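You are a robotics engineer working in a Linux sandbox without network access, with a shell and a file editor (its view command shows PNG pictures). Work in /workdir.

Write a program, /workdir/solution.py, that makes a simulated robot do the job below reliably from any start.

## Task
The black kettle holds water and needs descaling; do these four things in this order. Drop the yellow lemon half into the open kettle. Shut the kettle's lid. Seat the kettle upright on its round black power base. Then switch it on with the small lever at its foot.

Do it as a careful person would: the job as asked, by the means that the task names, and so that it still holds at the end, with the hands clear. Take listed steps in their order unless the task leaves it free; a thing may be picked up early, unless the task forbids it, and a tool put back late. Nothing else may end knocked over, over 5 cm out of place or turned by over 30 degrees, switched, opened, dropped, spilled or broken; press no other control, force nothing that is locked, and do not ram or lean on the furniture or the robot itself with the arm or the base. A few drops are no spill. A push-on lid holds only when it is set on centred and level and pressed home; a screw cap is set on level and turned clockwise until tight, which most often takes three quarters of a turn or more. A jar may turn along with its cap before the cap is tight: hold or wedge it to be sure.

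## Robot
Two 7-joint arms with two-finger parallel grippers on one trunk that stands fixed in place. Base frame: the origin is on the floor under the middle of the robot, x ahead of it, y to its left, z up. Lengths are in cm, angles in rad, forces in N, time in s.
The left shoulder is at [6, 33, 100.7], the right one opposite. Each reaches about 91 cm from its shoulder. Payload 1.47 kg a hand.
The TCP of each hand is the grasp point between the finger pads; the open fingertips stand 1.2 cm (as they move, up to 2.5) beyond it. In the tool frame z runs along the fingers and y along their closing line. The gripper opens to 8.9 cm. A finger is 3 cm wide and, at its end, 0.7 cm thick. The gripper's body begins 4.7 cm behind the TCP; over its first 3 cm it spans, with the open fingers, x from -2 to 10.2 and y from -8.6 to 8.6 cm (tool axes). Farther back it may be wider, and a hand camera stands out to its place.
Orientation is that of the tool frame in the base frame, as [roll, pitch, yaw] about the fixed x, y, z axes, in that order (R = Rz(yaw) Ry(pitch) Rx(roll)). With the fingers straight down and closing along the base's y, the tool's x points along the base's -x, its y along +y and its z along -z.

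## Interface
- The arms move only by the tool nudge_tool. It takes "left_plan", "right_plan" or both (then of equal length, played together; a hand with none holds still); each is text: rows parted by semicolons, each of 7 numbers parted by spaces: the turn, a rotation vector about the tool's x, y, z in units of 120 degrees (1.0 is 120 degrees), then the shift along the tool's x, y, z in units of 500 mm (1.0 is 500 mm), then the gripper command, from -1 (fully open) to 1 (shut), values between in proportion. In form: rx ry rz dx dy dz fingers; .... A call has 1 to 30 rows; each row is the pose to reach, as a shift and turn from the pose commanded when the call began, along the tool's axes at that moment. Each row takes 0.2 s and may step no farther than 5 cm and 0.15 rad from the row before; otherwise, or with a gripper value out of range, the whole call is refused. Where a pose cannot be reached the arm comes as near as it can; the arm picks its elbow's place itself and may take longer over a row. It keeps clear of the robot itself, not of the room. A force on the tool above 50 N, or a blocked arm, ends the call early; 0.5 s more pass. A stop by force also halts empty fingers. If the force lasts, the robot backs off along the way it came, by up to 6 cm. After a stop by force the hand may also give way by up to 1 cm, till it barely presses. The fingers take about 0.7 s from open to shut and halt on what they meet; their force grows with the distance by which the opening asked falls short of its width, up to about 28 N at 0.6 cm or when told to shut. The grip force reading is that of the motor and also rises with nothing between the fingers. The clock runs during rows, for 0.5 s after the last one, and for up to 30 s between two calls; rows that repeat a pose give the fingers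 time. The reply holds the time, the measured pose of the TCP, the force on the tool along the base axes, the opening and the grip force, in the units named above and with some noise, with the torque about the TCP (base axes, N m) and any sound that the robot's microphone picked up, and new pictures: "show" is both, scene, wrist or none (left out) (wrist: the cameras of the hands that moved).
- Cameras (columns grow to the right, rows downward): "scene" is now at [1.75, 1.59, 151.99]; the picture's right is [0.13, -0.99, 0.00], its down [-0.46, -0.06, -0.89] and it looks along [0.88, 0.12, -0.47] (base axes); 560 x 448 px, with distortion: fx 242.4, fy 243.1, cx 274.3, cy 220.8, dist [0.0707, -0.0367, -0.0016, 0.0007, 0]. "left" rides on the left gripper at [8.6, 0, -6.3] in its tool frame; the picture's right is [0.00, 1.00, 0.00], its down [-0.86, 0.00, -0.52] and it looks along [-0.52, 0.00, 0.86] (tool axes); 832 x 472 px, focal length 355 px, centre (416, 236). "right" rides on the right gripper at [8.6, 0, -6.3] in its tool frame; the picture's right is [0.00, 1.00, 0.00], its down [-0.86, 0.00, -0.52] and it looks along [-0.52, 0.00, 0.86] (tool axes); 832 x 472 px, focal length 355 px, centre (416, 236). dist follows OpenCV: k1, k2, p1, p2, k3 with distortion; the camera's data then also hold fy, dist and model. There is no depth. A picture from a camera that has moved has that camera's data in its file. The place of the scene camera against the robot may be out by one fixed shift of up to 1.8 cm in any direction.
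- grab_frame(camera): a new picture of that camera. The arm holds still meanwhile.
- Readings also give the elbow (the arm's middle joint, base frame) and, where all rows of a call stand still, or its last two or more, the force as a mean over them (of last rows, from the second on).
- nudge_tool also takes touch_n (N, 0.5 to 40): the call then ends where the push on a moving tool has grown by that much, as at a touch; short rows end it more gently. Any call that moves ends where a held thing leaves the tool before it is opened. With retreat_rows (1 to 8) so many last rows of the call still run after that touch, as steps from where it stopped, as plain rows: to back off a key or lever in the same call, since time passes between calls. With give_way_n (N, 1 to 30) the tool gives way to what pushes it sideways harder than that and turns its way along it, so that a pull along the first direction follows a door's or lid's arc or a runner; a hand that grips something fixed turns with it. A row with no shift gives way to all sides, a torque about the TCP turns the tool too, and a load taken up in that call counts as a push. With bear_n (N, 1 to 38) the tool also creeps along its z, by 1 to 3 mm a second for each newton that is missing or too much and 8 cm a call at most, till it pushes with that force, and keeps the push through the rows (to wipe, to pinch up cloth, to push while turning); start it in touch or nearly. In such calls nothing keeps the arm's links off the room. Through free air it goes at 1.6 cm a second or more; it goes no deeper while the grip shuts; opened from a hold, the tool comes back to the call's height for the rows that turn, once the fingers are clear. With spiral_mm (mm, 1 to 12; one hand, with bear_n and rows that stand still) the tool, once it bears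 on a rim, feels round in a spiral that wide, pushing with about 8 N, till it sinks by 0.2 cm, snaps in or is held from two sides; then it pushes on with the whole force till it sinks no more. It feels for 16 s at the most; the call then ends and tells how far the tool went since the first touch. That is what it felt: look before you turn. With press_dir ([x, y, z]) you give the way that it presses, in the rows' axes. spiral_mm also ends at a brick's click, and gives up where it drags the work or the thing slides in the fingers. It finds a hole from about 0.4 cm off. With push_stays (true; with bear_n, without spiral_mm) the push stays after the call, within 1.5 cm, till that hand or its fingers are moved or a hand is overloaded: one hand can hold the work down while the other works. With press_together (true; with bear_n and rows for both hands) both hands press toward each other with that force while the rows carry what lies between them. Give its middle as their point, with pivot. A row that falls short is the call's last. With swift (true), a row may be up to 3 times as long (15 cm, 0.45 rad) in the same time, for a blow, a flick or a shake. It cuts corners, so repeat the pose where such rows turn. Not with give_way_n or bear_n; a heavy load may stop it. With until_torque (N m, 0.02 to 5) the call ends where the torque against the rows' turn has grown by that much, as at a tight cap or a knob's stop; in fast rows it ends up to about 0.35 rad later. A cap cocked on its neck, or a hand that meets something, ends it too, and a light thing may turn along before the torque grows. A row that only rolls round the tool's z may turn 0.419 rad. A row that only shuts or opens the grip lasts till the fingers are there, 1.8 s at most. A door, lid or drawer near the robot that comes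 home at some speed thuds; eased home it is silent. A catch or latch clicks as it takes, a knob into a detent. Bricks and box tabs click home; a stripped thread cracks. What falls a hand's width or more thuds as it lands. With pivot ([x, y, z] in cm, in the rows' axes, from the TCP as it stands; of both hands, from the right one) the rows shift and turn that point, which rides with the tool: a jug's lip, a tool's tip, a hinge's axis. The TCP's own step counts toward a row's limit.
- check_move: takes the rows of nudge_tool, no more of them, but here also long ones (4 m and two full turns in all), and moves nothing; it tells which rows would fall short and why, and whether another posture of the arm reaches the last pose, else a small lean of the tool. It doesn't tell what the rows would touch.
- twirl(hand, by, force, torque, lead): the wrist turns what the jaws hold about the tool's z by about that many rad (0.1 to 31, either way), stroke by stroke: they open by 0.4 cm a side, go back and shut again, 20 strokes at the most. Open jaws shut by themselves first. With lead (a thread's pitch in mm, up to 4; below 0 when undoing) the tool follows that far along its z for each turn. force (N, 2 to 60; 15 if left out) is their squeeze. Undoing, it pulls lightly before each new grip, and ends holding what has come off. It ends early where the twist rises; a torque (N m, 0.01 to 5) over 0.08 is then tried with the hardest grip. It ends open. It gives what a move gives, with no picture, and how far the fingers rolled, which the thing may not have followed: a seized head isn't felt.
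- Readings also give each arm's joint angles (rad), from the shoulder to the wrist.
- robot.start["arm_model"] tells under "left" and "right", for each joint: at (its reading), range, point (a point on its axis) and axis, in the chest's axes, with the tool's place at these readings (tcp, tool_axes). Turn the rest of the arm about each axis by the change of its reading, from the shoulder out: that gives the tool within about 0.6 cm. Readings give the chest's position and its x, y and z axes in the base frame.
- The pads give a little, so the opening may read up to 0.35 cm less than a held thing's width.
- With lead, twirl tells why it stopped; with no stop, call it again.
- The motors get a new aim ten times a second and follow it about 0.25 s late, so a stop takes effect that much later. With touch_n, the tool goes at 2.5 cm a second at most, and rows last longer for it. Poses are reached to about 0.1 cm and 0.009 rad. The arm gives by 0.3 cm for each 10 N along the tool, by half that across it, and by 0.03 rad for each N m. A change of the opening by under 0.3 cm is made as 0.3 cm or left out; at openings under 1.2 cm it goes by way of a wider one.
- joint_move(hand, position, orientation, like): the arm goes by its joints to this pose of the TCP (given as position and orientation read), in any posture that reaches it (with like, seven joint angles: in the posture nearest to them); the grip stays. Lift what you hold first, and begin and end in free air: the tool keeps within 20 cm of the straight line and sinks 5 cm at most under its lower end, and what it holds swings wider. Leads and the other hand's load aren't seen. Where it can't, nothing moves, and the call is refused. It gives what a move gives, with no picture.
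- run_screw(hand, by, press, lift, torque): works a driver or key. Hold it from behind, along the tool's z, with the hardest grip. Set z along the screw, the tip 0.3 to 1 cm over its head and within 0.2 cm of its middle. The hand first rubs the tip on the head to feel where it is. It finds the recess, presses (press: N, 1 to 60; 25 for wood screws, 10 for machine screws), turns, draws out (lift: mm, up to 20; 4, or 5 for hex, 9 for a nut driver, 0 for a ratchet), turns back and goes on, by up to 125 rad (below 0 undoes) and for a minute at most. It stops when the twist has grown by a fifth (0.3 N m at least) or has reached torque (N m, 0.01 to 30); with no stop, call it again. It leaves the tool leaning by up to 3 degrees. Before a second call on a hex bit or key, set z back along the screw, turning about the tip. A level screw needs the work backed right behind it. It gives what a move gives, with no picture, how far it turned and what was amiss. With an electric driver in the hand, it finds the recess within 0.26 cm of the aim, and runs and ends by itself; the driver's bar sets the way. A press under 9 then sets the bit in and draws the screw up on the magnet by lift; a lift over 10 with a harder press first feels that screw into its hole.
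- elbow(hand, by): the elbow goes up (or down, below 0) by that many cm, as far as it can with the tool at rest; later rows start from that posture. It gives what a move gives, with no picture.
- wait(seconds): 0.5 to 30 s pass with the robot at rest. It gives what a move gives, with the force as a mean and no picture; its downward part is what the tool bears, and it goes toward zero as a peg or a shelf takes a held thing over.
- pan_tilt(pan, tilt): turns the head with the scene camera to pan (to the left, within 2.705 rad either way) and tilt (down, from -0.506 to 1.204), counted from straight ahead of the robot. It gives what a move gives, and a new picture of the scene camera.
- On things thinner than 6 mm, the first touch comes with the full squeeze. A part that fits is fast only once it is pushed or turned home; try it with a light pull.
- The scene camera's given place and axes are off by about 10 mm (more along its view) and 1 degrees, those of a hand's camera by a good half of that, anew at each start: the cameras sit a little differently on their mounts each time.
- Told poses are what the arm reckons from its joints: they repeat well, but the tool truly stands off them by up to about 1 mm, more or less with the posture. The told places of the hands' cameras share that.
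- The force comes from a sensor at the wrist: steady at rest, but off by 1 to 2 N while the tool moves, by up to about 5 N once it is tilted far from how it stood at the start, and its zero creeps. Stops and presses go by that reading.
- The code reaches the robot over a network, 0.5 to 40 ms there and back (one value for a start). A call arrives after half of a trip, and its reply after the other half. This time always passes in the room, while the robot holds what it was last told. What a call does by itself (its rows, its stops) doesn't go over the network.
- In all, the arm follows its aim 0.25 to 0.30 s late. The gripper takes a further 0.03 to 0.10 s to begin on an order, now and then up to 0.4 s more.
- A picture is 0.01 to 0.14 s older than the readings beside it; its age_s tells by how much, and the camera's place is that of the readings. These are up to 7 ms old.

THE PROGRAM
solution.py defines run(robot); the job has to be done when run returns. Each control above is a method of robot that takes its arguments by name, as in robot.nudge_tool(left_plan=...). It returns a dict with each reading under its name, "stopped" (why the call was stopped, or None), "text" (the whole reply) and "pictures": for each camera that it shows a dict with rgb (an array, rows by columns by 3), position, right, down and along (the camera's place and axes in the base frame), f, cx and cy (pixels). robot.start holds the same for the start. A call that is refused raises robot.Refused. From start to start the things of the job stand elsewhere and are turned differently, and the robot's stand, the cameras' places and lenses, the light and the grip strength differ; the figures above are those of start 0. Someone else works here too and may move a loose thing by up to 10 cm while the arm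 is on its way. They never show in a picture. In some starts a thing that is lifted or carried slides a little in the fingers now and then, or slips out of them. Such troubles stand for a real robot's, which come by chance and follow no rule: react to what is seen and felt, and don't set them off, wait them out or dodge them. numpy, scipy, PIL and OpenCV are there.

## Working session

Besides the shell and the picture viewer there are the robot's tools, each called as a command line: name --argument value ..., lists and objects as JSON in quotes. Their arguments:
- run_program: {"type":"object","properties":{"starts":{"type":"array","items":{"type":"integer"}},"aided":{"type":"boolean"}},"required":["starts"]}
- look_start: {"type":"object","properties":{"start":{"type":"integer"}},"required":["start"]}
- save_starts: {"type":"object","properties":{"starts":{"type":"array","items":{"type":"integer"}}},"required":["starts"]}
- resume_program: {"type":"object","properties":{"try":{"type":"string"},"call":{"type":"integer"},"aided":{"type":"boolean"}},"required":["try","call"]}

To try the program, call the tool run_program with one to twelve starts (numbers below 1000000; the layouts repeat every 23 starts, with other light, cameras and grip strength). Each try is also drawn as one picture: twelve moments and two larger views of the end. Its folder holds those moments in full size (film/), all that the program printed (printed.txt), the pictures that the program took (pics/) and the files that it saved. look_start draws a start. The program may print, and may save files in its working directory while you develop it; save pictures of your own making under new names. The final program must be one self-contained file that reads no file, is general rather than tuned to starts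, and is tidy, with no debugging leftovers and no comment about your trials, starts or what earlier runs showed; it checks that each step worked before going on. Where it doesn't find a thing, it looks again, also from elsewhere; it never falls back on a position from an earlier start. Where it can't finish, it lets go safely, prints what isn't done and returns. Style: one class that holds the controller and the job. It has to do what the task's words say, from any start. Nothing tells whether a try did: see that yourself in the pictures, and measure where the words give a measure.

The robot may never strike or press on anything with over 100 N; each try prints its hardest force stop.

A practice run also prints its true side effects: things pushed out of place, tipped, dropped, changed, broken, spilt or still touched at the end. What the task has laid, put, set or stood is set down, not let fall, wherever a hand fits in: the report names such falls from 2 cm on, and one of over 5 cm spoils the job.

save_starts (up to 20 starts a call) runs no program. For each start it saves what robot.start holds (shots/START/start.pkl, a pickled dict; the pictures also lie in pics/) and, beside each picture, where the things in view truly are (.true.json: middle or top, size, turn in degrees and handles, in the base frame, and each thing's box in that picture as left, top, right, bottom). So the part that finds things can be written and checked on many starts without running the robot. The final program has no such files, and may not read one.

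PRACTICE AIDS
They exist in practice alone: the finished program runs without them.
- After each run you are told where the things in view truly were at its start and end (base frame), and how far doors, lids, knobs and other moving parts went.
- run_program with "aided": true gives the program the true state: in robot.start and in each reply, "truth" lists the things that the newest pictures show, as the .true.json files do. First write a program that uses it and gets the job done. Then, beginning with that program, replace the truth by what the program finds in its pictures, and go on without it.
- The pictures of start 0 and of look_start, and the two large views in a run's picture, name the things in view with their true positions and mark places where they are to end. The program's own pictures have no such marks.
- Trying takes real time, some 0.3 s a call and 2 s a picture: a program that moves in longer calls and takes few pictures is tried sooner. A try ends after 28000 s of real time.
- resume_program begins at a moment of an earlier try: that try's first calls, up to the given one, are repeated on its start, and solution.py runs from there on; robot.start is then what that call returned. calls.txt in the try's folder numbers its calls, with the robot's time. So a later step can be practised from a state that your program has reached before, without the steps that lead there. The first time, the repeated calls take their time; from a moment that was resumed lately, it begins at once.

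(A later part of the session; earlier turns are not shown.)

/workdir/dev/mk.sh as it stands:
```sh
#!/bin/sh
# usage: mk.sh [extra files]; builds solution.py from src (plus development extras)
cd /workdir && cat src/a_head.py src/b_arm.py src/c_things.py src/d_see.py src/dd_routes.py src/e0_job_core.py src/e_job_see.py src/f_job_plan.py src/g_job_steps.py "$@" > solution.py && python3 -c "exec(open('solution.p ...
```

run_program --starts '[0,1,3,6,8,11,13,20]' --aided true

```text
start 0: the program ran to its end; ended at 106 s after 73 calls; force stops 0; side effects: none; picture: runs/060_start0/film.png
truly, at the start (base frame, cm): lemon half middle [60.2, 29.9, 93.0], turned -132.0 degrees; kettle middle [72.2, -10.4, 100.8], turned -179.0 degrees; kettle lid middle [70.0, -10.5, 116.6], turned to 81.8 degrees (shut 0.0, open 82.0); kettle base top [84.7, 5.9, 92.7], turned -82.0 degrees; kettle switch middle [69.5, -0.8, 93.2], turned to 0.0 degrees (shut 0.0, open 14.0)
truly, at the end (base frame, cm): lemon half middle [60.2, 29.9, 93.0], turned -132.0 degrees; kettle middle [72.0, -10.6, 100.8], turned -180.0 degrees; kettle lid middle [69.8, -10.7, 116.6], turned to 82.0 degrees (shut 0.0, open 82.0); kettle base top [84.7, 5.9, 92.7], turned -82.0 degrees; kettle switch middle [69.5, -1.0, 93.2], turned to 0.0 degrees (shut 0.0, open 14.0); sponge middle [59.8, 43.0, 92.6]
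truly, parts that move: kettle lid turns from 0 (shut) to 82 (open) degrees: 81.8 at the start, -0 to 82 on the way, 82 at the end; kettle switch turns from 0 (shut) to 14 (open) degrees: 0 at the start, 0 to 0 on the way, 0 at the end; top sink unit drawer slides from 0 (shut) to 475 (open) mm: 0 at the start, 0 to 0 on the way, 0 at the end
lid open

start 1: the program ran to its end; ended at 91 s after 62 calls; force stops 0; side effects: none; picture: runs/060_start1/film.png
truly, at the start (base frame, cm): lemon half middle [88.7, 30.8, 93.0], turned -8.0 degrees; kettle middle [49.2, 14.5, 100.8], turned -116.0 degrees; kettle lid middle [48.3, 12.5, 116.6], turned to 81.8 degrees (shut 0.0, open 82.0); kettle base top [79.3, -13.0, 92.7], turned -170.0 degrees; kettle switch middle [39.4, 16.6, 93.2], turned to 0.0 degrees (shut 0.0, open 14.0)
truly, at the end (base frame, cm): lemon half middle [88.7, 30.8, 93.0], turned -8.0 degrees; kettle middle [49.2, 14.5, 100.8], turned -116.0 degrees; kettle lid middle [48.2, 12.5, 116.6], turned to 82.0 degrees (shut 0.0, open 82.0); kettle base top [79.3, -13.0, 92.7], turned -170.0 degrees; kettle switch middle [39.4, 16.6, 93.2], turned to 0.0 degrees (shut 0.0, open 14.0); kettle base plug middle [80.2, -24.0, 108.0], turned -135.0 degrees
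truly, parts that move: kettle lid turns from 0 (shut) to 82 (open) degrees: 81.8 at the start, -0 to 82 on the way, 82 at the end; kettle switch turns from 0 (shut) to 14 (open) degrees: 0 at the start, 0 to 0 on the way, 0 at the end; top sink unit drawer slides from 0 (shut) to 475 (open) mm: 0 at the start, 0 to 0 on the way, 0 at the end
lid open

start 3: the program ran to its end; ended at 88 s after 59 calls; force stops 0; side effects: none; picture: runs/060_start3/film.png
truly, at the start (base frame, cm): lemon half middle [57.0, 22.1, 93.0], turned 32.0 degrees; kettle middle [60.7, 3.6, 100.8], turned 82.0 degrees; kettle lid middle [60.9, 5.7, 116.6], turned to 81.8 degrees (shut 0.0, open 82.0); kettle base top [87.7, 13.5, 92.7], turned 173.0 degrees
truly, at the end (base frame, cm): lemon half middle [57.0, 22.1, 93.0], turned 32.0 degrees; kettle middle [60.6, 3.7, 100.8], turned 82.0 degrees; kettle lid middle [60.9, 5.8, 116.6], turned to 82.0 degrees (shut 0.0, open 82.0); kettle base top [87.7, 13.5, 92.7], turned 173.0 degrees; kettle switch middle [70.5, 4.7, 93.2], turned to 0.0 degrees (shut 0.0, open 14.0); sponge middle [59.8, 38.0, 92.6]
truly, parts that move: kettle lid turns from 0 (shut) to 82 (open) degrees: 81.8 at the start, -0 to 82 on the way, 82 at the end; kettle switch turns from 0 (shut) to 14 (open) degrees: 0 at the start, 0 to 0 on the way, 0 at the end; top sink unit drawer slides from 0 (shut) to 475 (open) mm: 0 at the start, 0 to 0 on the way, 0 at the end
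lid open

start 6: the program ran to its end; ended at 87 s after 58 calls; force stops 0; side effects: none; picture: runs/060_start6/film.png
truly, at the start (base frame, cm): lemon half middle [58.8, 35.2, 93.0], turned 110.0 degrees; kettle middle [52.8, 8.5, 100.8], turned -5.0 degrees; kettle lid middle [55.0, 8.4, 116.6], turned to 81.8 degrees (shut 0.0, open 82.0); kettle base top [73.3, -16.6, 92.7], turned 98.0 degrees; kettle switch middle [54.3, -1.3, 93.2], turned to 0.0 degrees (shut 0.0, open 14.0)
truly, at the end (base frame, cm): lemon half middle [58.8, 35.2, 93.0], turned 110.0 degrees; kettle middle [52.9, 8.6, 100.8], turned -6.0 degrees; kettle lid middle [55.1, 8.4, 116.6], turned to 81.8 degrees (shut 0.0, open 82.0); kettle base top [73.3, -16.6, 92.7], turned 98.0 degrees; kettle switch middle [54.3, -1.3, 93.2], turned to 0.0 degrees (shut 0.0, open 14.0); kettle base plug middle [80.2, -24.0, 108.0], turned -135.0 degrees; kettle base cord middle [73.2, -29.4, 97.5]
truly, parts that move: kettle lid turns from 0 (shut) to 82 (open) degrees: 81.8 at the start, -0 to 81.8 on the way, 81.8 at the end; kettle switch turns from 0 (shut) to 14 (open) degrees: 0 at the start, 0 to 0 on the way, 0 at the end; top sink unit drawer slides from 0 (shut) to 475 (open) mm: 0 at the start, 0 to 0 on the way, 0 at the end
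lid open

start 8: the program ran to its end; ended at 91 s after 63 calls; force stops 0; side effects: none; picture: runs/060_start8/film.png
truly, at the start (base frame, cm): lemon half middle [69.3, 29.3, 93.0], turned -55.0 degrees; kettle middle [60.4, -1.6, 100.8], turned -90.0 degrees; kettle lid middle [60.4, -3.7, 116.6], turned to 81.8 degrees (shut 0.0, open 82.0); kettle base top [89.6, -16.5, 92.7], turned -53.0 degrees; kettle switch middle [50.7, -4.0, 93.2], turned to 0.0 degrees (shut 0.0, open 14.0)
truly, at the end (base frame, cm): lemon half middle [69.3, 29.3, 93.0], turned -55.0 degrees; kettle middle [60.3, -1.8, 100.8], turned -90.0 degrees; kettle lid middle [60.3, -3.9, 116.6], turned to 81.8 degrees (shut 0.0, open 82.0); kettle base top [89.6, -16.5, 92.7], turned -53.0 degrees; kettle switch middle [50.6, -4.2, 93.2], turned to 0.0 degrees (shut 0.0, open 14.0); sponge middle [59.8, 33.0, 92.6]
truly, parts that move: kettle lid turns from 0 (shut) to 82 (open) degrees: 81.8 at the start, -0 to 81.8 on the way, 81.8 at the end; kettle switch turns from 0 (shut) to 14 (open) degrees: 0 at the start, 0 to 0 on the way, 0 at the end; top sink unit drawer slides from 0 (shut) to 475 (open) mm: 0 at the start, 0 to 0 on the way, 0 at the end
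lid open

start 11: the program ran to its end; ended at 106 s after 71 calls; force stops 0; side effects: none; picture: runs/060_start11/film.png
truly, at the start (base frame, cm): lemon half middle [69.4, 8.3, 93.0], turned 90.0 degrees; kettle middle [59.3, -10.3, 100.8], turned 96.0 degrees; kettle lid middle [59.0, -8.1, 116.6], turned to 81.8 degrees (shut 0.0, open 82.0); kettle switch middle [68.6, -6.9, 93.2], turned to 0.0 degrees (shut 0.0, open 14.0)
truly, at the end (base frame, cm): lemon half middle [69.4, 8.3, 93.0], turned 90.0 degrees; kettle middle [59.3, -10.3, 100.8], turned 96.0 degrees; kettle lid middle [59.0, -8.2, 116.6], turned to 81.9 degrees (shut 0.0, open 82.0); kettle base top [81.2, -12.6, 92.7], turned 178.0 degrees; kettle switch middle [68.6, -7.0, 93.2], turned to 0.0 degrees (shut 0.0, open 14.0); sponge middle [64.8, 38.0, 92.6]
truly, parts that move: kettle lid turns from 0 (shut) to 82 (open) degrees: 81.8 at the start, -0 to 81.9 on the way, 81.9 at the end; kettle switch turns from 0 (shut) to 14 (open) degrees: 0 at the start, 0 to 0 on the way, 0 at the end
lid open

start 13: the program ran to its end; ended at 90 s after 62 calls; force stops 0; side effects: none; picture: runs/060_start13/film.png
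truly, at the start (base frame, cm): lemon half middle [62.6, 6.0, 93.0], turned -131.0 degrees; kettle middle [65.3, -15.8, 100.8], turned -89.0 degrees; kettle lid middle [65.4, -17.9, 116.6], turned to 81.8 degrees (shut 0.0, open 82.0); kettle base top [91.5, -8.2, 92.7], turned 64.0 degrees; kettle switch middle [55.7, -18.4, 93.2], turned to 0.0 degrees (shut 0.0, open 14.0)
truly, at the end (base frame, cm): lemon half middle [62.6, 6.0, 93.0], turned -131.0 degrees; kettle middle [65.1, -15.6, 100.8], turned -88.0 degrees; kettle lid middle [65.2, -17.8, 116.6], turned to 81.7 degrees (shut 0.0, open 82.0); kettle base top [91.5, -8.2, 92.7], turned 64.0 degrees; kettle switch middle [55.5, -18.3, 93.2], turned to 0.0 degrees (shut 0.0, open 14.0); sponge middle [59.8, 38.0, 92.6]
truly, parts that move: kettle lid turns from 0 (shut) to 82 (open) degrees: 81.8 at the start, -0 to 82 on the way, 81.7 at the end; kettle switch turns from 0 (shut) to 14 (open) degrees: 0 at the start, 0 to 0 on the way, 0 at the end; top sink unit drawer slides from 0 (shut) to 475 (open) mm: 0 at the start, 0 to 0 on the way, 0 at the end
lid open

start 20: the program ran to its end; ended at 93 s after 60 calls; force stops 0; side effects: none; picture: runs/060_start20/film.png
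truly, at the start (base frame, cm): lemon half middle [80.0, 21.4, 93.0], turned 34.0 degrees; kettle middle [58.5, 7.2, 100.8], turned 108.0 degrees; kettle lid middle [57.8, 9.2, 116.6], turned to 81.8 degrees (shut 0.0, open 82.0); kettle base top [91.1, -4.1, 92.7], turned -44.0 degrees; kettle switch middle [66.9, 12.5, 93.2], turned to 0.0 degrees (shut 0.0, open 14.0)
truly, at the end (base frame, cm): lemon half middle [80.0, 21.4, 93.0], turned 34.0 degrees; kettle middle [58.3, 7.9, 100.8], turned 108.0 degrees; kettle lid middle [57.5, 10.0, 116.6], turned to 81.9 degrees (shut 0.0, open 82.0); kettle base top [91.1, -4.1, 92.7], turned -44.0 degrees; kettle switch middle [66.7, 13.2, 93.2], turned to 0.0 degrees (shut 0.0, open 14.0); sponge middle [59.8, 43.0, 92.6]
truly, parts that move: kettle lid turns from 0 (shut) to 82 (open) degrees: 81.8 at the start, -0 to 81.9 on the way, 81.9 at the end; kettle switch turns from 0 (shut) to 14 (open) degrees: 0 at the start, 0 to 0 on the way, 0 at the end; top sink unit drawer slides from 0 (shut) to 475 (open) mm: 0 at the start, 0 to 0 on the way, 0 at the end
lid open
```

```bash
cd /workdir && dev/mk.sh && wc -l solution.py && awk 'length>100' solution.py | head; grep -nE 'truth|pickle|open\(|imwrite|debug' solution.py | head; python -c "import ast;ast.parse(open('solution.py').read())" && python -m pyflakes solution.py 2>&1 | head; ls; rm -rf src_v9; cp -r src src_v9; cp solution.py dev/final_v9.py
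```

```text
1620 solution.py
1620 solution.py
python3.13: No module named pyflakes
dev
pics
runs
shots
solution.py
src
src_v1
src_v2
src_v3
src_v4
src_v5
src_v6
src_v7
src_v8
start0
```

run_program --starts '[312,313,314,315,316,317,318,319,320,321,322,323]' --aided false

```text
start 312: the program ran to its end; ended at 236 s after 192 calls; force stops 0; side effects: none; picture: runs/061_start312/film.png
truly, at the start (base frame, cm): lemon half middle [62.6, 6.0, 93.0], turned -131.0 degrees; kettle middle [65.3, -15.7, 100.8], turned -89.0 degrees; kettle lid middle [65.4, -17.9, 116.6], turned to 81.8 degrees (shut 0.0, open 82.0); kettle base top [91.5, -8.2, 92.7], turned 64.0 degrees; kettle switch middle [55.7, -18.4, 93.2], turned to 0.0 degrees (shut 0.0, open 14.0)
truly, at the end (base frame, cm): kettle middle [90.0, -11.2, 102.4], turned -117.0 degrees; kettle lid middle [91.3, -8.8, 112.5], turned to -0.0 degrees (shut 0.0, open 82.0); kettle switch middle [80.4, -9.0, 93.9], turned to 14.0 degrees (shut 0.0, open 14.0); sponge middle [59.8, 38.0, 92.6]
truly, parts that move: kettle lid turns from 0 (shut) to 82 (open) degrees: 81.8 at the start, -0 to 81.8 on the way, -0 at the end; kettle switch turns from 0 (shut) to 14 (open) degrees: 0 at the start, 0 to 14 on the way, 14 at the end; top sink unit drawer slides from 0 (shut) to 475 (open) mm: 0 at the start, 0 to 0 on the way, 0 at the end; second sink unit drawer slides from 0 (shut) to 475 (open) mm: 0 at the start, 0 to 0 on the way, 0 at the end
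Next: drop the lemon into the kettle.
Next: drop the lemon into the kettle.
Next: shut the lid.
Next: seat the kettle on its base.
Next: switch the kettle on.
Done.

start 313: the program ran to its end; ended at 259 s after 208 calls; force stops 0; side effects: none; picture: runs/061_start313/film.png
truly, at the start (base frame, cm): lemon half middle [66.3, 10.2, 93.0], turned -175.0 degrees; kettle middle [69.2, -9.0, 100.8], turned -14.0 degrees; kettle lid middle [71.4, -9.5, 116.6], turned to 81.8 degrees (shut 0.0, open 82.0); kettle base top [84.5, 17.4, 92.7], turned 139.0 degrees; kettle switch middle [69.3, -18.9, 93.2], turned to 0.0 degrees (shut 0.0, open 14.0)
truly, at the end (base frame, cm): kettle middle [82.7, 14.8, 102.4], turned -130.0 degrees; kettle lid middle [84.6, 16.9, 112.5], turned to -0.0 degrees (shut 0.0, open 82.0); kettle switch middle [73.9, 19.1, 93.9], turned to 14.0 degrees (shut 0.0, open 14.0); sponge middle [59.8, 43.0, 92.6]
truly, parts that move: kettle lid turns from 0 (shut) to 82 (open) degrees: 81.8 at the start, -0 to 81.9 on the way, -0 at the end; kettle switch turns from 0 (shut) to 14 (open) degrees: 0 at the start, 0 to 14 on the way, 14 at the end; top sink unit drawer slides from 0 (shut) to 475 (open) mm: 0 at the start, 0 to 0 on the way, 0 at the end; second sink unit drawer slides from 0 (shut) to 475 (open) mm: 0 at the start, 0 to 0 on the way, 0 at the end; third sink unit drawer slides from 0 (shut) to 475 (open) mm: 0 at the start, 0 to 0 on the way, 0 at the end
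Next: drop the lemon into the kettle.
Next: shut the lid.
Next: shut the lid.
Next: seat the kettle on its base.
Next: switch the kettle on.
Done.

start 314: the program ran to its end; ended at 254 s after 204 calls; force stops 0; side effects: none; picture: runs/061_start314/film.png
truly, at the start (base frame, cm): lemon half middle [39.6, -33.2, 93.0], turned -78.0 degrees; kettle middle [42.5, -64.3, 100.8], turned 52.0 degrees; kettle lid middle [43.7, -62.6, 116.6], turned to 81.8 degrees (shut 0.0, open 82.0); kettle base top [75.8, -65.2, 92.7], turned -141.0 degrees; kettle switch middle [51.5, -68.4, 93.2], turned to 0.0 degrees (shut 0.0, open 14.0)
truly, at the end (base frame, cm): kettle middle [72.7, -65.5, 102.4], turned -176.0 degrees; kettle lid middle [75.5, -65.4, 112.5], turned to -0.0 degrees (shut 0.0, open 82.0); kettle switch middle [69.7, -56.2, 93.9], turned to 14.0 degrees (shut 0.0, open 14.0)
truly, parts that move: kettle lid turns from 0 (shut) to 82 (open) degrees: 81.8 at the start, -0 to 81.9 on the way, -0 at the end; kettle switch turns from 0 (shut) to 14 (open) degrees: 0 at the start, 0 to 14 on the way, 14 at the end; top sink unit drawer slides from 0 (shut) to 475 (open) mm: 0 at the start, 0 to 0 on the way, 0 at the end; second sink unit drawer slides from 0 (shut) to 475 (open) mm: 0 at the start, 0 to 0 on the way, 0 at the end
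Next: drop the lemon into the kettle.
Next: shut the lid.
Next: shut the lid.
Next: seat the kettle on its base.
Next: switch the kettle on.
Done.

start 315: the program ran to its end; ended at 278 s after 209 calls; force stops 0; side effects: none; picture: runs/061_start315/film.png
truly, at the start (base frame, cm): lemon half middle [52.1, 26.3, 93.0], turned -174.0 degrees; kettle middle [56.8, 5.8, 100.8], turned 87.0 degrees; kettle lid middle [56.8, 8.0, 116.6], turned to 81.8 degrees (shut 0.0, open 82.0); kettle base top [90.2, 9.0, 92.7], turned 92.0 degrees; kettle switch middle [66.5, 7.7, 93.2], turned to 0.0 degrees (shut 0.0, open 14.0)
truly, at the end (base frame, cm): kettle middle [87.7, 7.4, 102.4], turned -152.0 degrees; kettle lid middle [90.2, 8.7, 112.5], turned to -0.0 degrees (shut 0.0, open 82.0); kettle switch middle [81.1, 14.7, 93.9], turned to 14.0 degrees (shut 0.0, open 14.0); sponge middle [59.8, 38.0, 92.6]
truly, parts that move: kettle lid turns from 0 (shut) to 82 (open) degrees: 81.8 at the start, -0 to 81.9 on the way, -0 at the end; kettle switch turns from 0 (shut) to 14 (open) degrees: 0 at the start, 0 to 14 on the way, 14 at the end; top sink unit drawer slides from 0 (shut) to 475 (open) mm: 0 at the start, 0 to 0 on the way, 0 at the end; second sink unit drawer slides from 0 (shut) to 475 (open) mm: 0 at the start, 0 to 0 on the way, 0 at the end
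Next: drop the lemon into the kettle.
Next: shut the lid.
Next: shut the lid.
Next: seat the kettle on its base.
Next: switch the kettle on.
Done.

start 316: the program ran to its end; ended at 192 s after 151 calls; force stops 0; side effects: none; picture: runs/061_start316/film.png
truly, at the start (base frame, cm): lemon half middle [57.6, 19.3, 93.0], turned 156.0 degrees; kettle middle [63.6, -18.1, 100.8], turned -179.0 degrees; kettle lid middle [61.5, -18.1, 116.6], turned to 81.8 degrees (shut 0.0, open 82.0); kettle base top [80.1, 14.7, 92.7], turned -173.0 degrees; kettle switch middle [61.1, -8.4, 93.2], turned to 0.0 degrees (shut 0.0, open 14.0)
truly, at the end (base frame, cm): kettle middle [77.2, 13.7, 102.4], turned -162.0 degrees; kettle lid middle [79.9, 14.5, 112.5], turned to -0.0 degrees (shut 0.0, open 82.0); kettle switch middle [72.0, 22.1, 93.9], turned to 14.0 degrees (shut 0.0, open 14.0); sponge middle [59.8, 38.0, 92.6]
truly, parts that move: kettle lid turns from 0 (shut) to 82 (open) degrees: 81.8 at the start, -0 to 81.8 on the way, -0 at the end; kettle switch turns from 0 (shut) to 14 (open) degrees: 0 at the start, 0 to 14 on the way, 14 at the end; top sink unit drawer slides from 0 (shut) to 475 (open) mm: 0 at the start, 0 to 0 on the way, 0 at the end; second sink unit drawer slides from 0 (shut) to 475 (open) mm: 0 at the start, 0 to 0 on the way, 0 at the end
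Next: drop the lemon into the kettle.
Next: shut the lid.
Next: seat the kettle on its base.
Next: switch the kettle on.
Done.

start 317: the program ran to its end; ended at 263 s after 204 calls; force stops 0; side effects: none; picture: runs/061_start317/film.png
truly, at the start (base frame, cm): lemon half middle [51.3, 25.2, 93.0], turned -68.0 degrees; kettle middle [85.9, -18.0, 100.8], turned -173.0 degrees; kettle lid middle [83.7, -18.4, 116.6], turned to 81.8 degrees (shut 0.0, open 82.0); kettle base top [88.9, 14.3, 92.7], turned -113.0 degrees; kettle switch middle [82.3, -8.8, 93.2], turned to 0.0 degrees (shut 0.0, open 14.0)
truly, at the end (base frame, cm): kettle middle [86.4, 12.6, 102.4], turned -148.0 degrees; kettle lid middle [88.8, 14.0, 112.5], turned to -0.0 degrees (shut 0.0, open 82.0); kettle switch middle [79.3, 19.4, 93.9], turned to 14.0 degrees (shut 0.0, open 14.0); sponge middle [59.8, 38.0, 92.6]
truly, parts that move: kettle lid turns from 0 (shut) to 82 (open) degrees: 81.8 at the start, -0 to 81.9 on the way, -0 at the end; kettle switch turns from 0 (shut) to 14 (open) degrees: 0 at the start, 0 to 14 on the way, 14 at the end; top sink unit drawer slides from 0 (shut) to 475 (open) mm: 0 at the start, 0 to 0 on the way, 0 at the end; second sink unit drawer slides from 0 (shut) to 475 (open) mm: 0 at the start, 0 to 0 on the way, 0 at the end
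Next: drop the lemon into the kettle.
Setback: the right arm finds no way.
Next: drop the lemon into the kettle.
Next: shut the lid.
Next: shut the lid.
Next: seat the kettle on its base.
Next: switch the kettle on.
Done.

start 318: the program ran to its end; ended at 185 s after 161 calls; force stops 0; side effects: none; picture: runs/061_start318/film.png
truly, at the start (base frame, cm): lemon half middle [73.1, 27.6, 93.0], turned -83.0 degrees; kettle middle [49.9, 14.0, 100.8], turned 47.0 degrees; kettle lid middle [51.3, 15.6, 116.6], turned to 81.8 degrees (shut 0.0, open 82.0); kettle base top [69.6, -18.9, 92.7], turned -51.0 degrees; kettle switch middle [58.6, 9.1, 93.2], turned to 0.0 degrees (shut 0.0, open 14.0)
truly, at the end (base frame, cm): kettle middle [68.2, -16.1, 102.4], turned 115.0 degrees; kettle lid middle [69.4, -18.6, 112.5], turned to -0.0 degrees (shut 0.0, open 82.0); kettle switch middle [76.0, -9.9, 93.9], turned to 13.8 degrees (shut 0.0, open 14.0); kettle base plug middle [80.2, -24.0, 108.0], turned -135.0 degrees
truly, parts that move: kettle lid turns from 0 (shut) to 82 (open) degrees: 81.8 at the start, -0 to 81.8 on the way, -0 at the end; kettle switch turns from 0 (shut) to 14 (open) degrees: 0 at the start, 0 to 14 on the way, 13.8 at the end; top sink unit drawer slides from 0 (shut) to 475 (open) mm: 0 at the start, 0 to 0 on the way, 0 at the end; second sink unit drawer slides from 0 (shut) to 475 (open) mm: 0 at the start, 0 to 0 on the way, 0 at the end
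Next: drop the lemon into the kettle.
Next: shut the lid.
Next: seat the kettle on its base.
Next: switch the kettle on.
Done.

start 319: the program ran to its end; ended at 238 s after 189 calls; force stops 0; side effects: none; picture: runs/061_start319/film.png
truly, at the start (base frame, cm): lemon half middle [80.0, 21.4, 93.0], turned 34.0 degrees; kettle middle [58.5, 7.2, 100.8], turned 108.0 degrees; kettle lid middle [57.8, 9.2, 116.6], turned to 81.8 degrees (shut 0.0, open 82.0); kettle base top [91.1, -4.1, 92.7], turned -44.0 degrees; kettle switch middle [66.9, 12.5, 93.2], turned to 0.0 degrees (shut 0.0, open 14.0)
truly, at the end (base frame, cm): kettle middle [88.2, -3.2, 102.4], turned 161.0 degrees; kettle lid middle [90.8, -4.1, 112.5], turned to -0.0 degrees (shut 0.0, open 82.0); kettle switch middle [89.0, 6.6, 93.9], turned to 14.0 degrees (shut 0.0, open 14.0); sponge middle [59.8, 43.0, 92.6]
truly, parts that move: kettle lid turns from 0 (shut) to 82 (open) degrees: 81.8 at the start, -0 to 81.8 on the way, -0 at the end; kettle switch turns from 0 (shut) to 14 (open) degrees: 0 at the start, 0 to 14 on the way, 14 at the end; top sink unit drawer slides from 0 (shut) to 475 (open) mm: 0 at the start, 0 to 0 on the way, 0 at the end; second sink unit drawer slides from 0 (shut) to 475 (open) mm: 0 at the start, 0 to 0 on the way, 0 at the end
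Next: drop the lemon into the kettle.
Next: drop the lemon into the kettle.
Next: shut the lid.
Next: seat the kettle on its base.
Next: switch the kettle on.
Done.

start 320: the program ran to its end; ended at 278 s after 226 calls; force stops 0; side effects: none; picture: runs/061_start320/film.png
truly, at the start (base frame, cm): lemon half middle [42.2, 80.5, 93.0], turned 140.0 degrees; kettle middle [53.8, 32.0, 100.8], turned 70.0 degrees; kettle lid middle [54.5, 34.1, 116.6], turned to 81.8 degrees (shut 0.0, open 82.0); kettle base top [64.8, 76.1, 92.7], turned -19.0 degrees
truly, at the end (base frame, cm): kettle middle [62.0, 74.7, 102.4], turned -160.0 degrees; kettle lid middle [64.6, 75.7, 112.5], turned to -0.0 degrees (shut 0.0, open 82.0); kettle switch middle [56.5, 82.9, 93.9], turned to 14.0 degrees (shut 0.0, open 14.0); sponge middle [15.4, 69.2, 92.6]; used highball glass middle [35.3, 84.9, 98.5], turned -135.0 degrees
truly, parts that move: kettle lid turns from 0 (shut) to 82 (open) degrees: 81.8 at the start, -0 to 81.8 on the way, -0 at the end; kettle switch turns from 0 (shut) to 14 (open) degrees: 0 at the start, 0 to 14 on the way, 14 at the end; top sink unit drawer slides from 0 (shut) to 475 (open) mm: 0 at the start, 0 to 0 on the way, 0 at the end; second sink unit drawer slides from 0 (shut) to 475 (open) mm: 0 at the start, 0 to 0 on the way, 0 at the end
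Next: drop the lemon into the kettle.
Next: shut the lid.
Next: seat the kettle on its base.
Next: seat the kettle on its base.
Next: switch the kettle on.
Done.

start 321: the program ran to its end; ended at 232 s after 191 calls; force stops 0; side effects: none; picture: runs/061_start321/film.png
truly, at the start (base frame, cm): lemon half middle [76.4, 12.7, 93.0], turned 121.0 degrees; kettle middle [64.0, -15.7, 100.8], turned -141.0 degrees; kettle lid middle [62.3, -17.1, 116.6], turned to 81.8 degrees (shut 0.0, open 82.0); kettle base top [93.1, 13.8, 92.7], turned 7.0 degrees; kettle switch middle [56.0, -9.7, 93.2], turned to 0.0 degrees (shut 0.0, open 14.0)
truly, at the end (base frame, cm): kettle middle [91.1, 12.0, 102.4], turned -140.0 degrees; kettle lid middle [93.3, 13.8, 112.5], turned to -0.0 degrees (shut 0.0, open 82.0); kettle switch middle [83.2, 17.8, 93.9], turned to 14.0 degrees (shut 0.0, open 14.0); sponge middle [59.8, 38.0, 92.6]
truly, parts that move: kettle lid turns from 0 (shut) to 82 (open) degrees: 81.8 at the start, -0 to 81.8 on the way, -0 at the end; kettle switch turns from 0 (shut) to 14 (open) degrees: 0 at the start, 0 to 14 on the way, 14 at the end; top sink unit drawer slides from 0 (shut) to 475 (open) mm: 0 at the start, 0 to 0 on the way, 0 at the end; second sink unit drawer slides from 0 (shut) to 475 (open) mm: 0 at the start, 0 to 0 on the way, 0 at the end; third sink unit drawer slides from 0 (shut) to 475 (open) mm: 0 at the start, 0 to 0 on the way, 0 at the end
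Next: drop the lemon into the kettle.
Next: drop the lemon into the kettle.
Next: shut the lid.
Next: seat the kettle on its base.
Next: switch the kettle on.
Done.

start 322: the program ran to its end; ended at 208 s after 186 calls; force stops 0; side effects: none; picture: runs/061_start322/film.png
truly, at the start (base frame, cm): lemon half middle [60.2, 29.9, 93.0], turned -132.0 degrees; kettle middle [72.2, -10.4, 100.8], turned -179.0 degrees; kettle lid middle [70.0, -10.5, 116.6], turned to 81.8 degrees (shut 0.0, open 82.0); kettle base top [84.7, 5.9, 92.7], turned -82.0 degrees; kettle switch middle [69.5, -0.8, 93.2], turned to 0.0 degrees (shut 0.0, open 14.0)
truly, at the end (base frame, cm): kettle middle [81.7, 4.8, 102.4], turned -158.0 degrees; kettle lid middle [84.4, 5.8, 112.5], turned to -0.0 degrees (shut 0.0, open 82.0); kettle switch middle [76.0, 12.9, 93.8], turned to 14.0 degrees (shut 0.0, open 14.0); sponge middle [59.8, 43.0, 92.6]
truly, parts that move: kettle lid turns from 0 (shut) to 82 (open) degrees: 81.8 at the start, -0 to 81.8 on the way, -0 at the end; kettle switch turns from 0 (shut) to 14 (open) degrees: 0 at the start, 0 to 14 on the way, 14 at the end; top sink unit drawer slides from 0 (shut) to 475 (open) mm: 0 at the start, 0 to 0 on the way, 0 at the end; second sink unit drawer slides from 0 (shut) to 475 (open) mm: 0 at the start, 0 to 0 on the way, 0 at the end
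Next: drop the lemon into the kettle.
Next: drop the lemon into the kettle.
Next: shut the lid.
Next: seat the kettle on its base.
Next: switch the kettle on.
Done.

start 323: the program ran to its end; ended at 193 s after 164 calls; force stops 0; side effects: none; picture: runs/061_start323/film.png
truly, at the start (base frame, cm): lemon half middle [88.7, 30.8, 93.0], turned -8.0 degrees; kettle middle [49.2, 14.5, 100.8], turned -116.0 degrees; kettle lid middle [48.3, 12.5, 116.6], turned to 81.8 degrees (shut 0.0, open 82.0); kettle base top [79.3, -13.0, 92.7], turned -170.0 degrees; kettle switch middle [39.4, 16.6, 93.2], turned to 0.0 degrees (shut 0.0, open 14.0)
truly, at the end (base frame, cm): kettle middle [77.4, -15.0, 102.4], turned -137.0 degrees; kettle lid middle [79.5, -13.2, 112.5], turned to -0.0 degrees (shut 0.0, open 82.0); kettle switch middle [69.2, -9.6, 93.9], turned to 14.0 degrees (shut 0.0, open 14.0); kettle base plug middle [80.2, -24.0, 108.0], turned -135.0 degrees
truly, parts that move: kettle lid turns from 0 (shut) to 82 (open) degrees: 81.8 at the start, -0 to 81.8 on the way, -0 at the end; kettle switch turns from 0 (shut) to 14 (open) degrees: 0 at the start, 0 to 14 on the way, 14 at the end; top sink unit drawer slides from 0 (shut) to 475 (open) mm: 0 at the start, 0 to 0 on the way, 0 at the end; second sink unit drawer slides from 0 (shut) to 475 (open) mm: 0 at the start, 0 to 0 on the way, 0 at the end; tap lever turns from 0 (shut) to 40 (open) degrees: -0 at the start, -0 to -0 on the way, -0 at the end
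Next: drop the lemon into the kettle.
Next: shut the lid.
Next: seat the kettle on its base.
Next: switch the kettle on.
Done.
```

View /workdir/runs/061_start318/film.png

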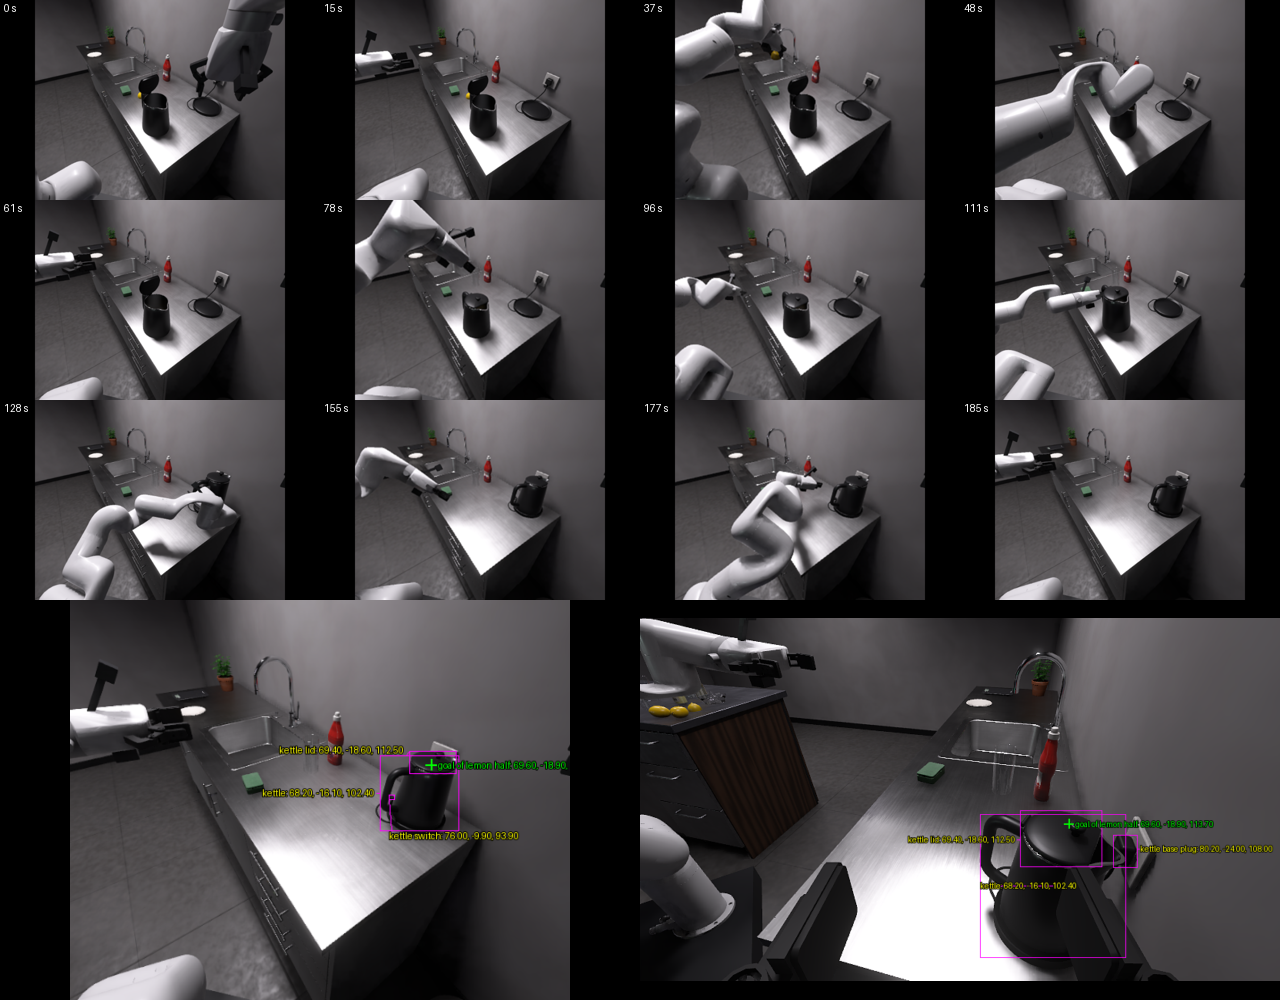

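View /workdir/runs/061_start317/film.png

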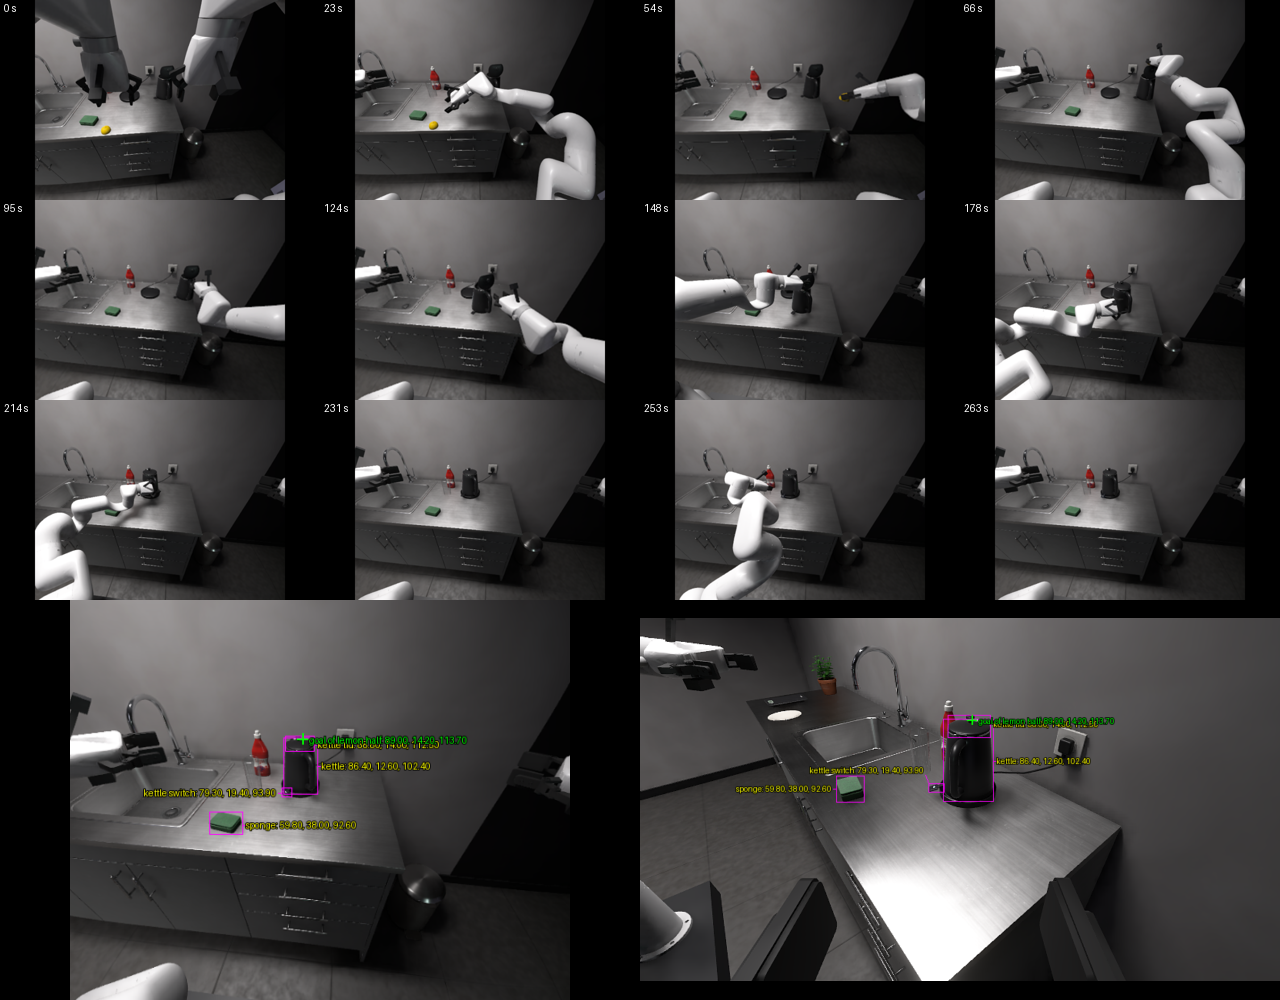

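```bash
cd /workdir && cat dev/mont.py | head -40; ls runs/061_start317 runs/061_start317/pics | head -80; sed -n 1,70p runs/061_start317/calls.txt | cut -c1-160
```

```text
import sys
from PIL import Image
import numpy as np
# usage: mont.py out cols scale gamma files...
out,cols,sc,g=sys.argv[1],int(sys.argv[2]),float(sys.argv[3]),float(sys.argv[4]);fs=sys.argv[5:]
ims=[Image.open(f).convert('RGB') for f in fs]
ims=[Image.fromarray((255*(np.array(i)/255.)**g).astype('uint8')).resize((int(i.width*sc),int(i.height*sc)),Image.LANCZOS) for i in ims]
w=max(i.width for i in ims);h=max(i.height for i in ims)
W=Image.new('RGB',(w*cols,h*((len(ims)+cols-1)//cols)))
for k,i in enumerate(ims): W.paste(i,((k%cols)*w,(k//cols)*h))
W.save(out)
runs/061_start317:
calls.txt
film
film.png
pics
printed.txt
solution.py

runs/061_start317/pics:
000_left.json
000_left.png
000_right.json
000_right.png
000_scene.json
000_scene.png
011_scene.json
011_scene.png
012_scene.json
012_scene.png
013_left.json
013_left.png
014_right.json
014_right.png
020_scene.json
020_scene.png
021_left.json
021_left.png
022_right.json
022_right.png
024_scene.json
024_scene.png
025_left.json
025_left.png
026_right.json
026_right.png
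054_scene.json
054_scene.png
055_scene.json
055_scene.png
056_left.json
056_left.png
057_right.json
057_right.png
062_scene.json
062_scene.png
063_left.json
063_left.png
064_right.json
064_right.png
066_scene.json
066_scene.png
067_left.json
067_left.png
068_right.json
068_right.png
070_scene.json
070_scene.png
071_left.json
071_left.png
072_right.json
072_right.png
075_scene.json
075_scene.png
076_left.json
076_left.png
077_right.json
077_right.png
084_scene.json
084_scene.png
085_scene.json
085_scene.png
086_left.json
086_left.png
087_right.json
087_right.png
095_scene.json
095_scene.png
096_left.json
096_left.png
097_right.json
1 1.4 s joint_move
2 2.7 s joint_move
3 3.9 s joint_move
4 5.3 s joint_move
5 6.6 s joint_move
6 7.7 s joint_move
7 9.1 s joint_move
8 11.2 s joint_move
9 12.2 s pan_tilt
10 12.2 s grab_frame
11 12.2 s grab_frame
12 12.3 s grab_frame
13 18.7 s joint_move
14 20.0 s joint_move
15 21.2 s joint_move
16 22.6 s joint_move
17 22.6 s grab_frame
18 22.6 s grab_frame
19 22.6 s grab_frame
20 25.0 s nudge_tool
21 25.0 s grab_frame
22 25.0 s grab_frame
23 25.1 s grab_frame
24 29.2 s nudge_tool
25 31.7 s nudge_tool
26 32.9 s nudge_tool
27 35.2 s nudge_tool
28 37.6 s joint_move
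29 38.8 s joint_move
30 39.8 s joint_move
31 41.7 s joint_move
32 43.0 s joint_move
33 44.9 s joint_move
34 46.4 s joint_move
35 48.3 s joint_move
36 50.5 s joint_move
37 51.9 s joint_move
38 53.8 s joint_move
39 54.9 s joint_move
40 56.0 s pan_tilt
41 56.0 s grab_frame
42 56.0 s grab_frame
43 56.1 s grab_frame
44 59.5 s joint_move
45 60.6 s joint_move
46 61.8 s joint_move
47 61.8 s grab_frame
48 61.9 s grab_frame
49 61.9 s grab_frame
50 63.9 s nudge_tool
51 63.9 s grab_frame
52 63.9 s grab_frame
53 63.9 s grab_frame
54 66.1 s nudge_tool
55 66.1 s grab_frame
56 66.1 s grab_frame
57 66.1 s grab_frame
58 67.9 s nudge_tool
59 69.4 s wait
60 69.4 s grab_frame
61 69.4 s grab_frame
62 69.5 s grab_frame
63 71.2 s nudge_tool
64 72.8 s nudge_tool
65 74.5 s joint_move
66 75.9 s joint_move
67 77.3 s nudge_tool
68 78.3 s pan_tilt
69 78.3 s grab_frame
70 78.3 s grab_frame
```

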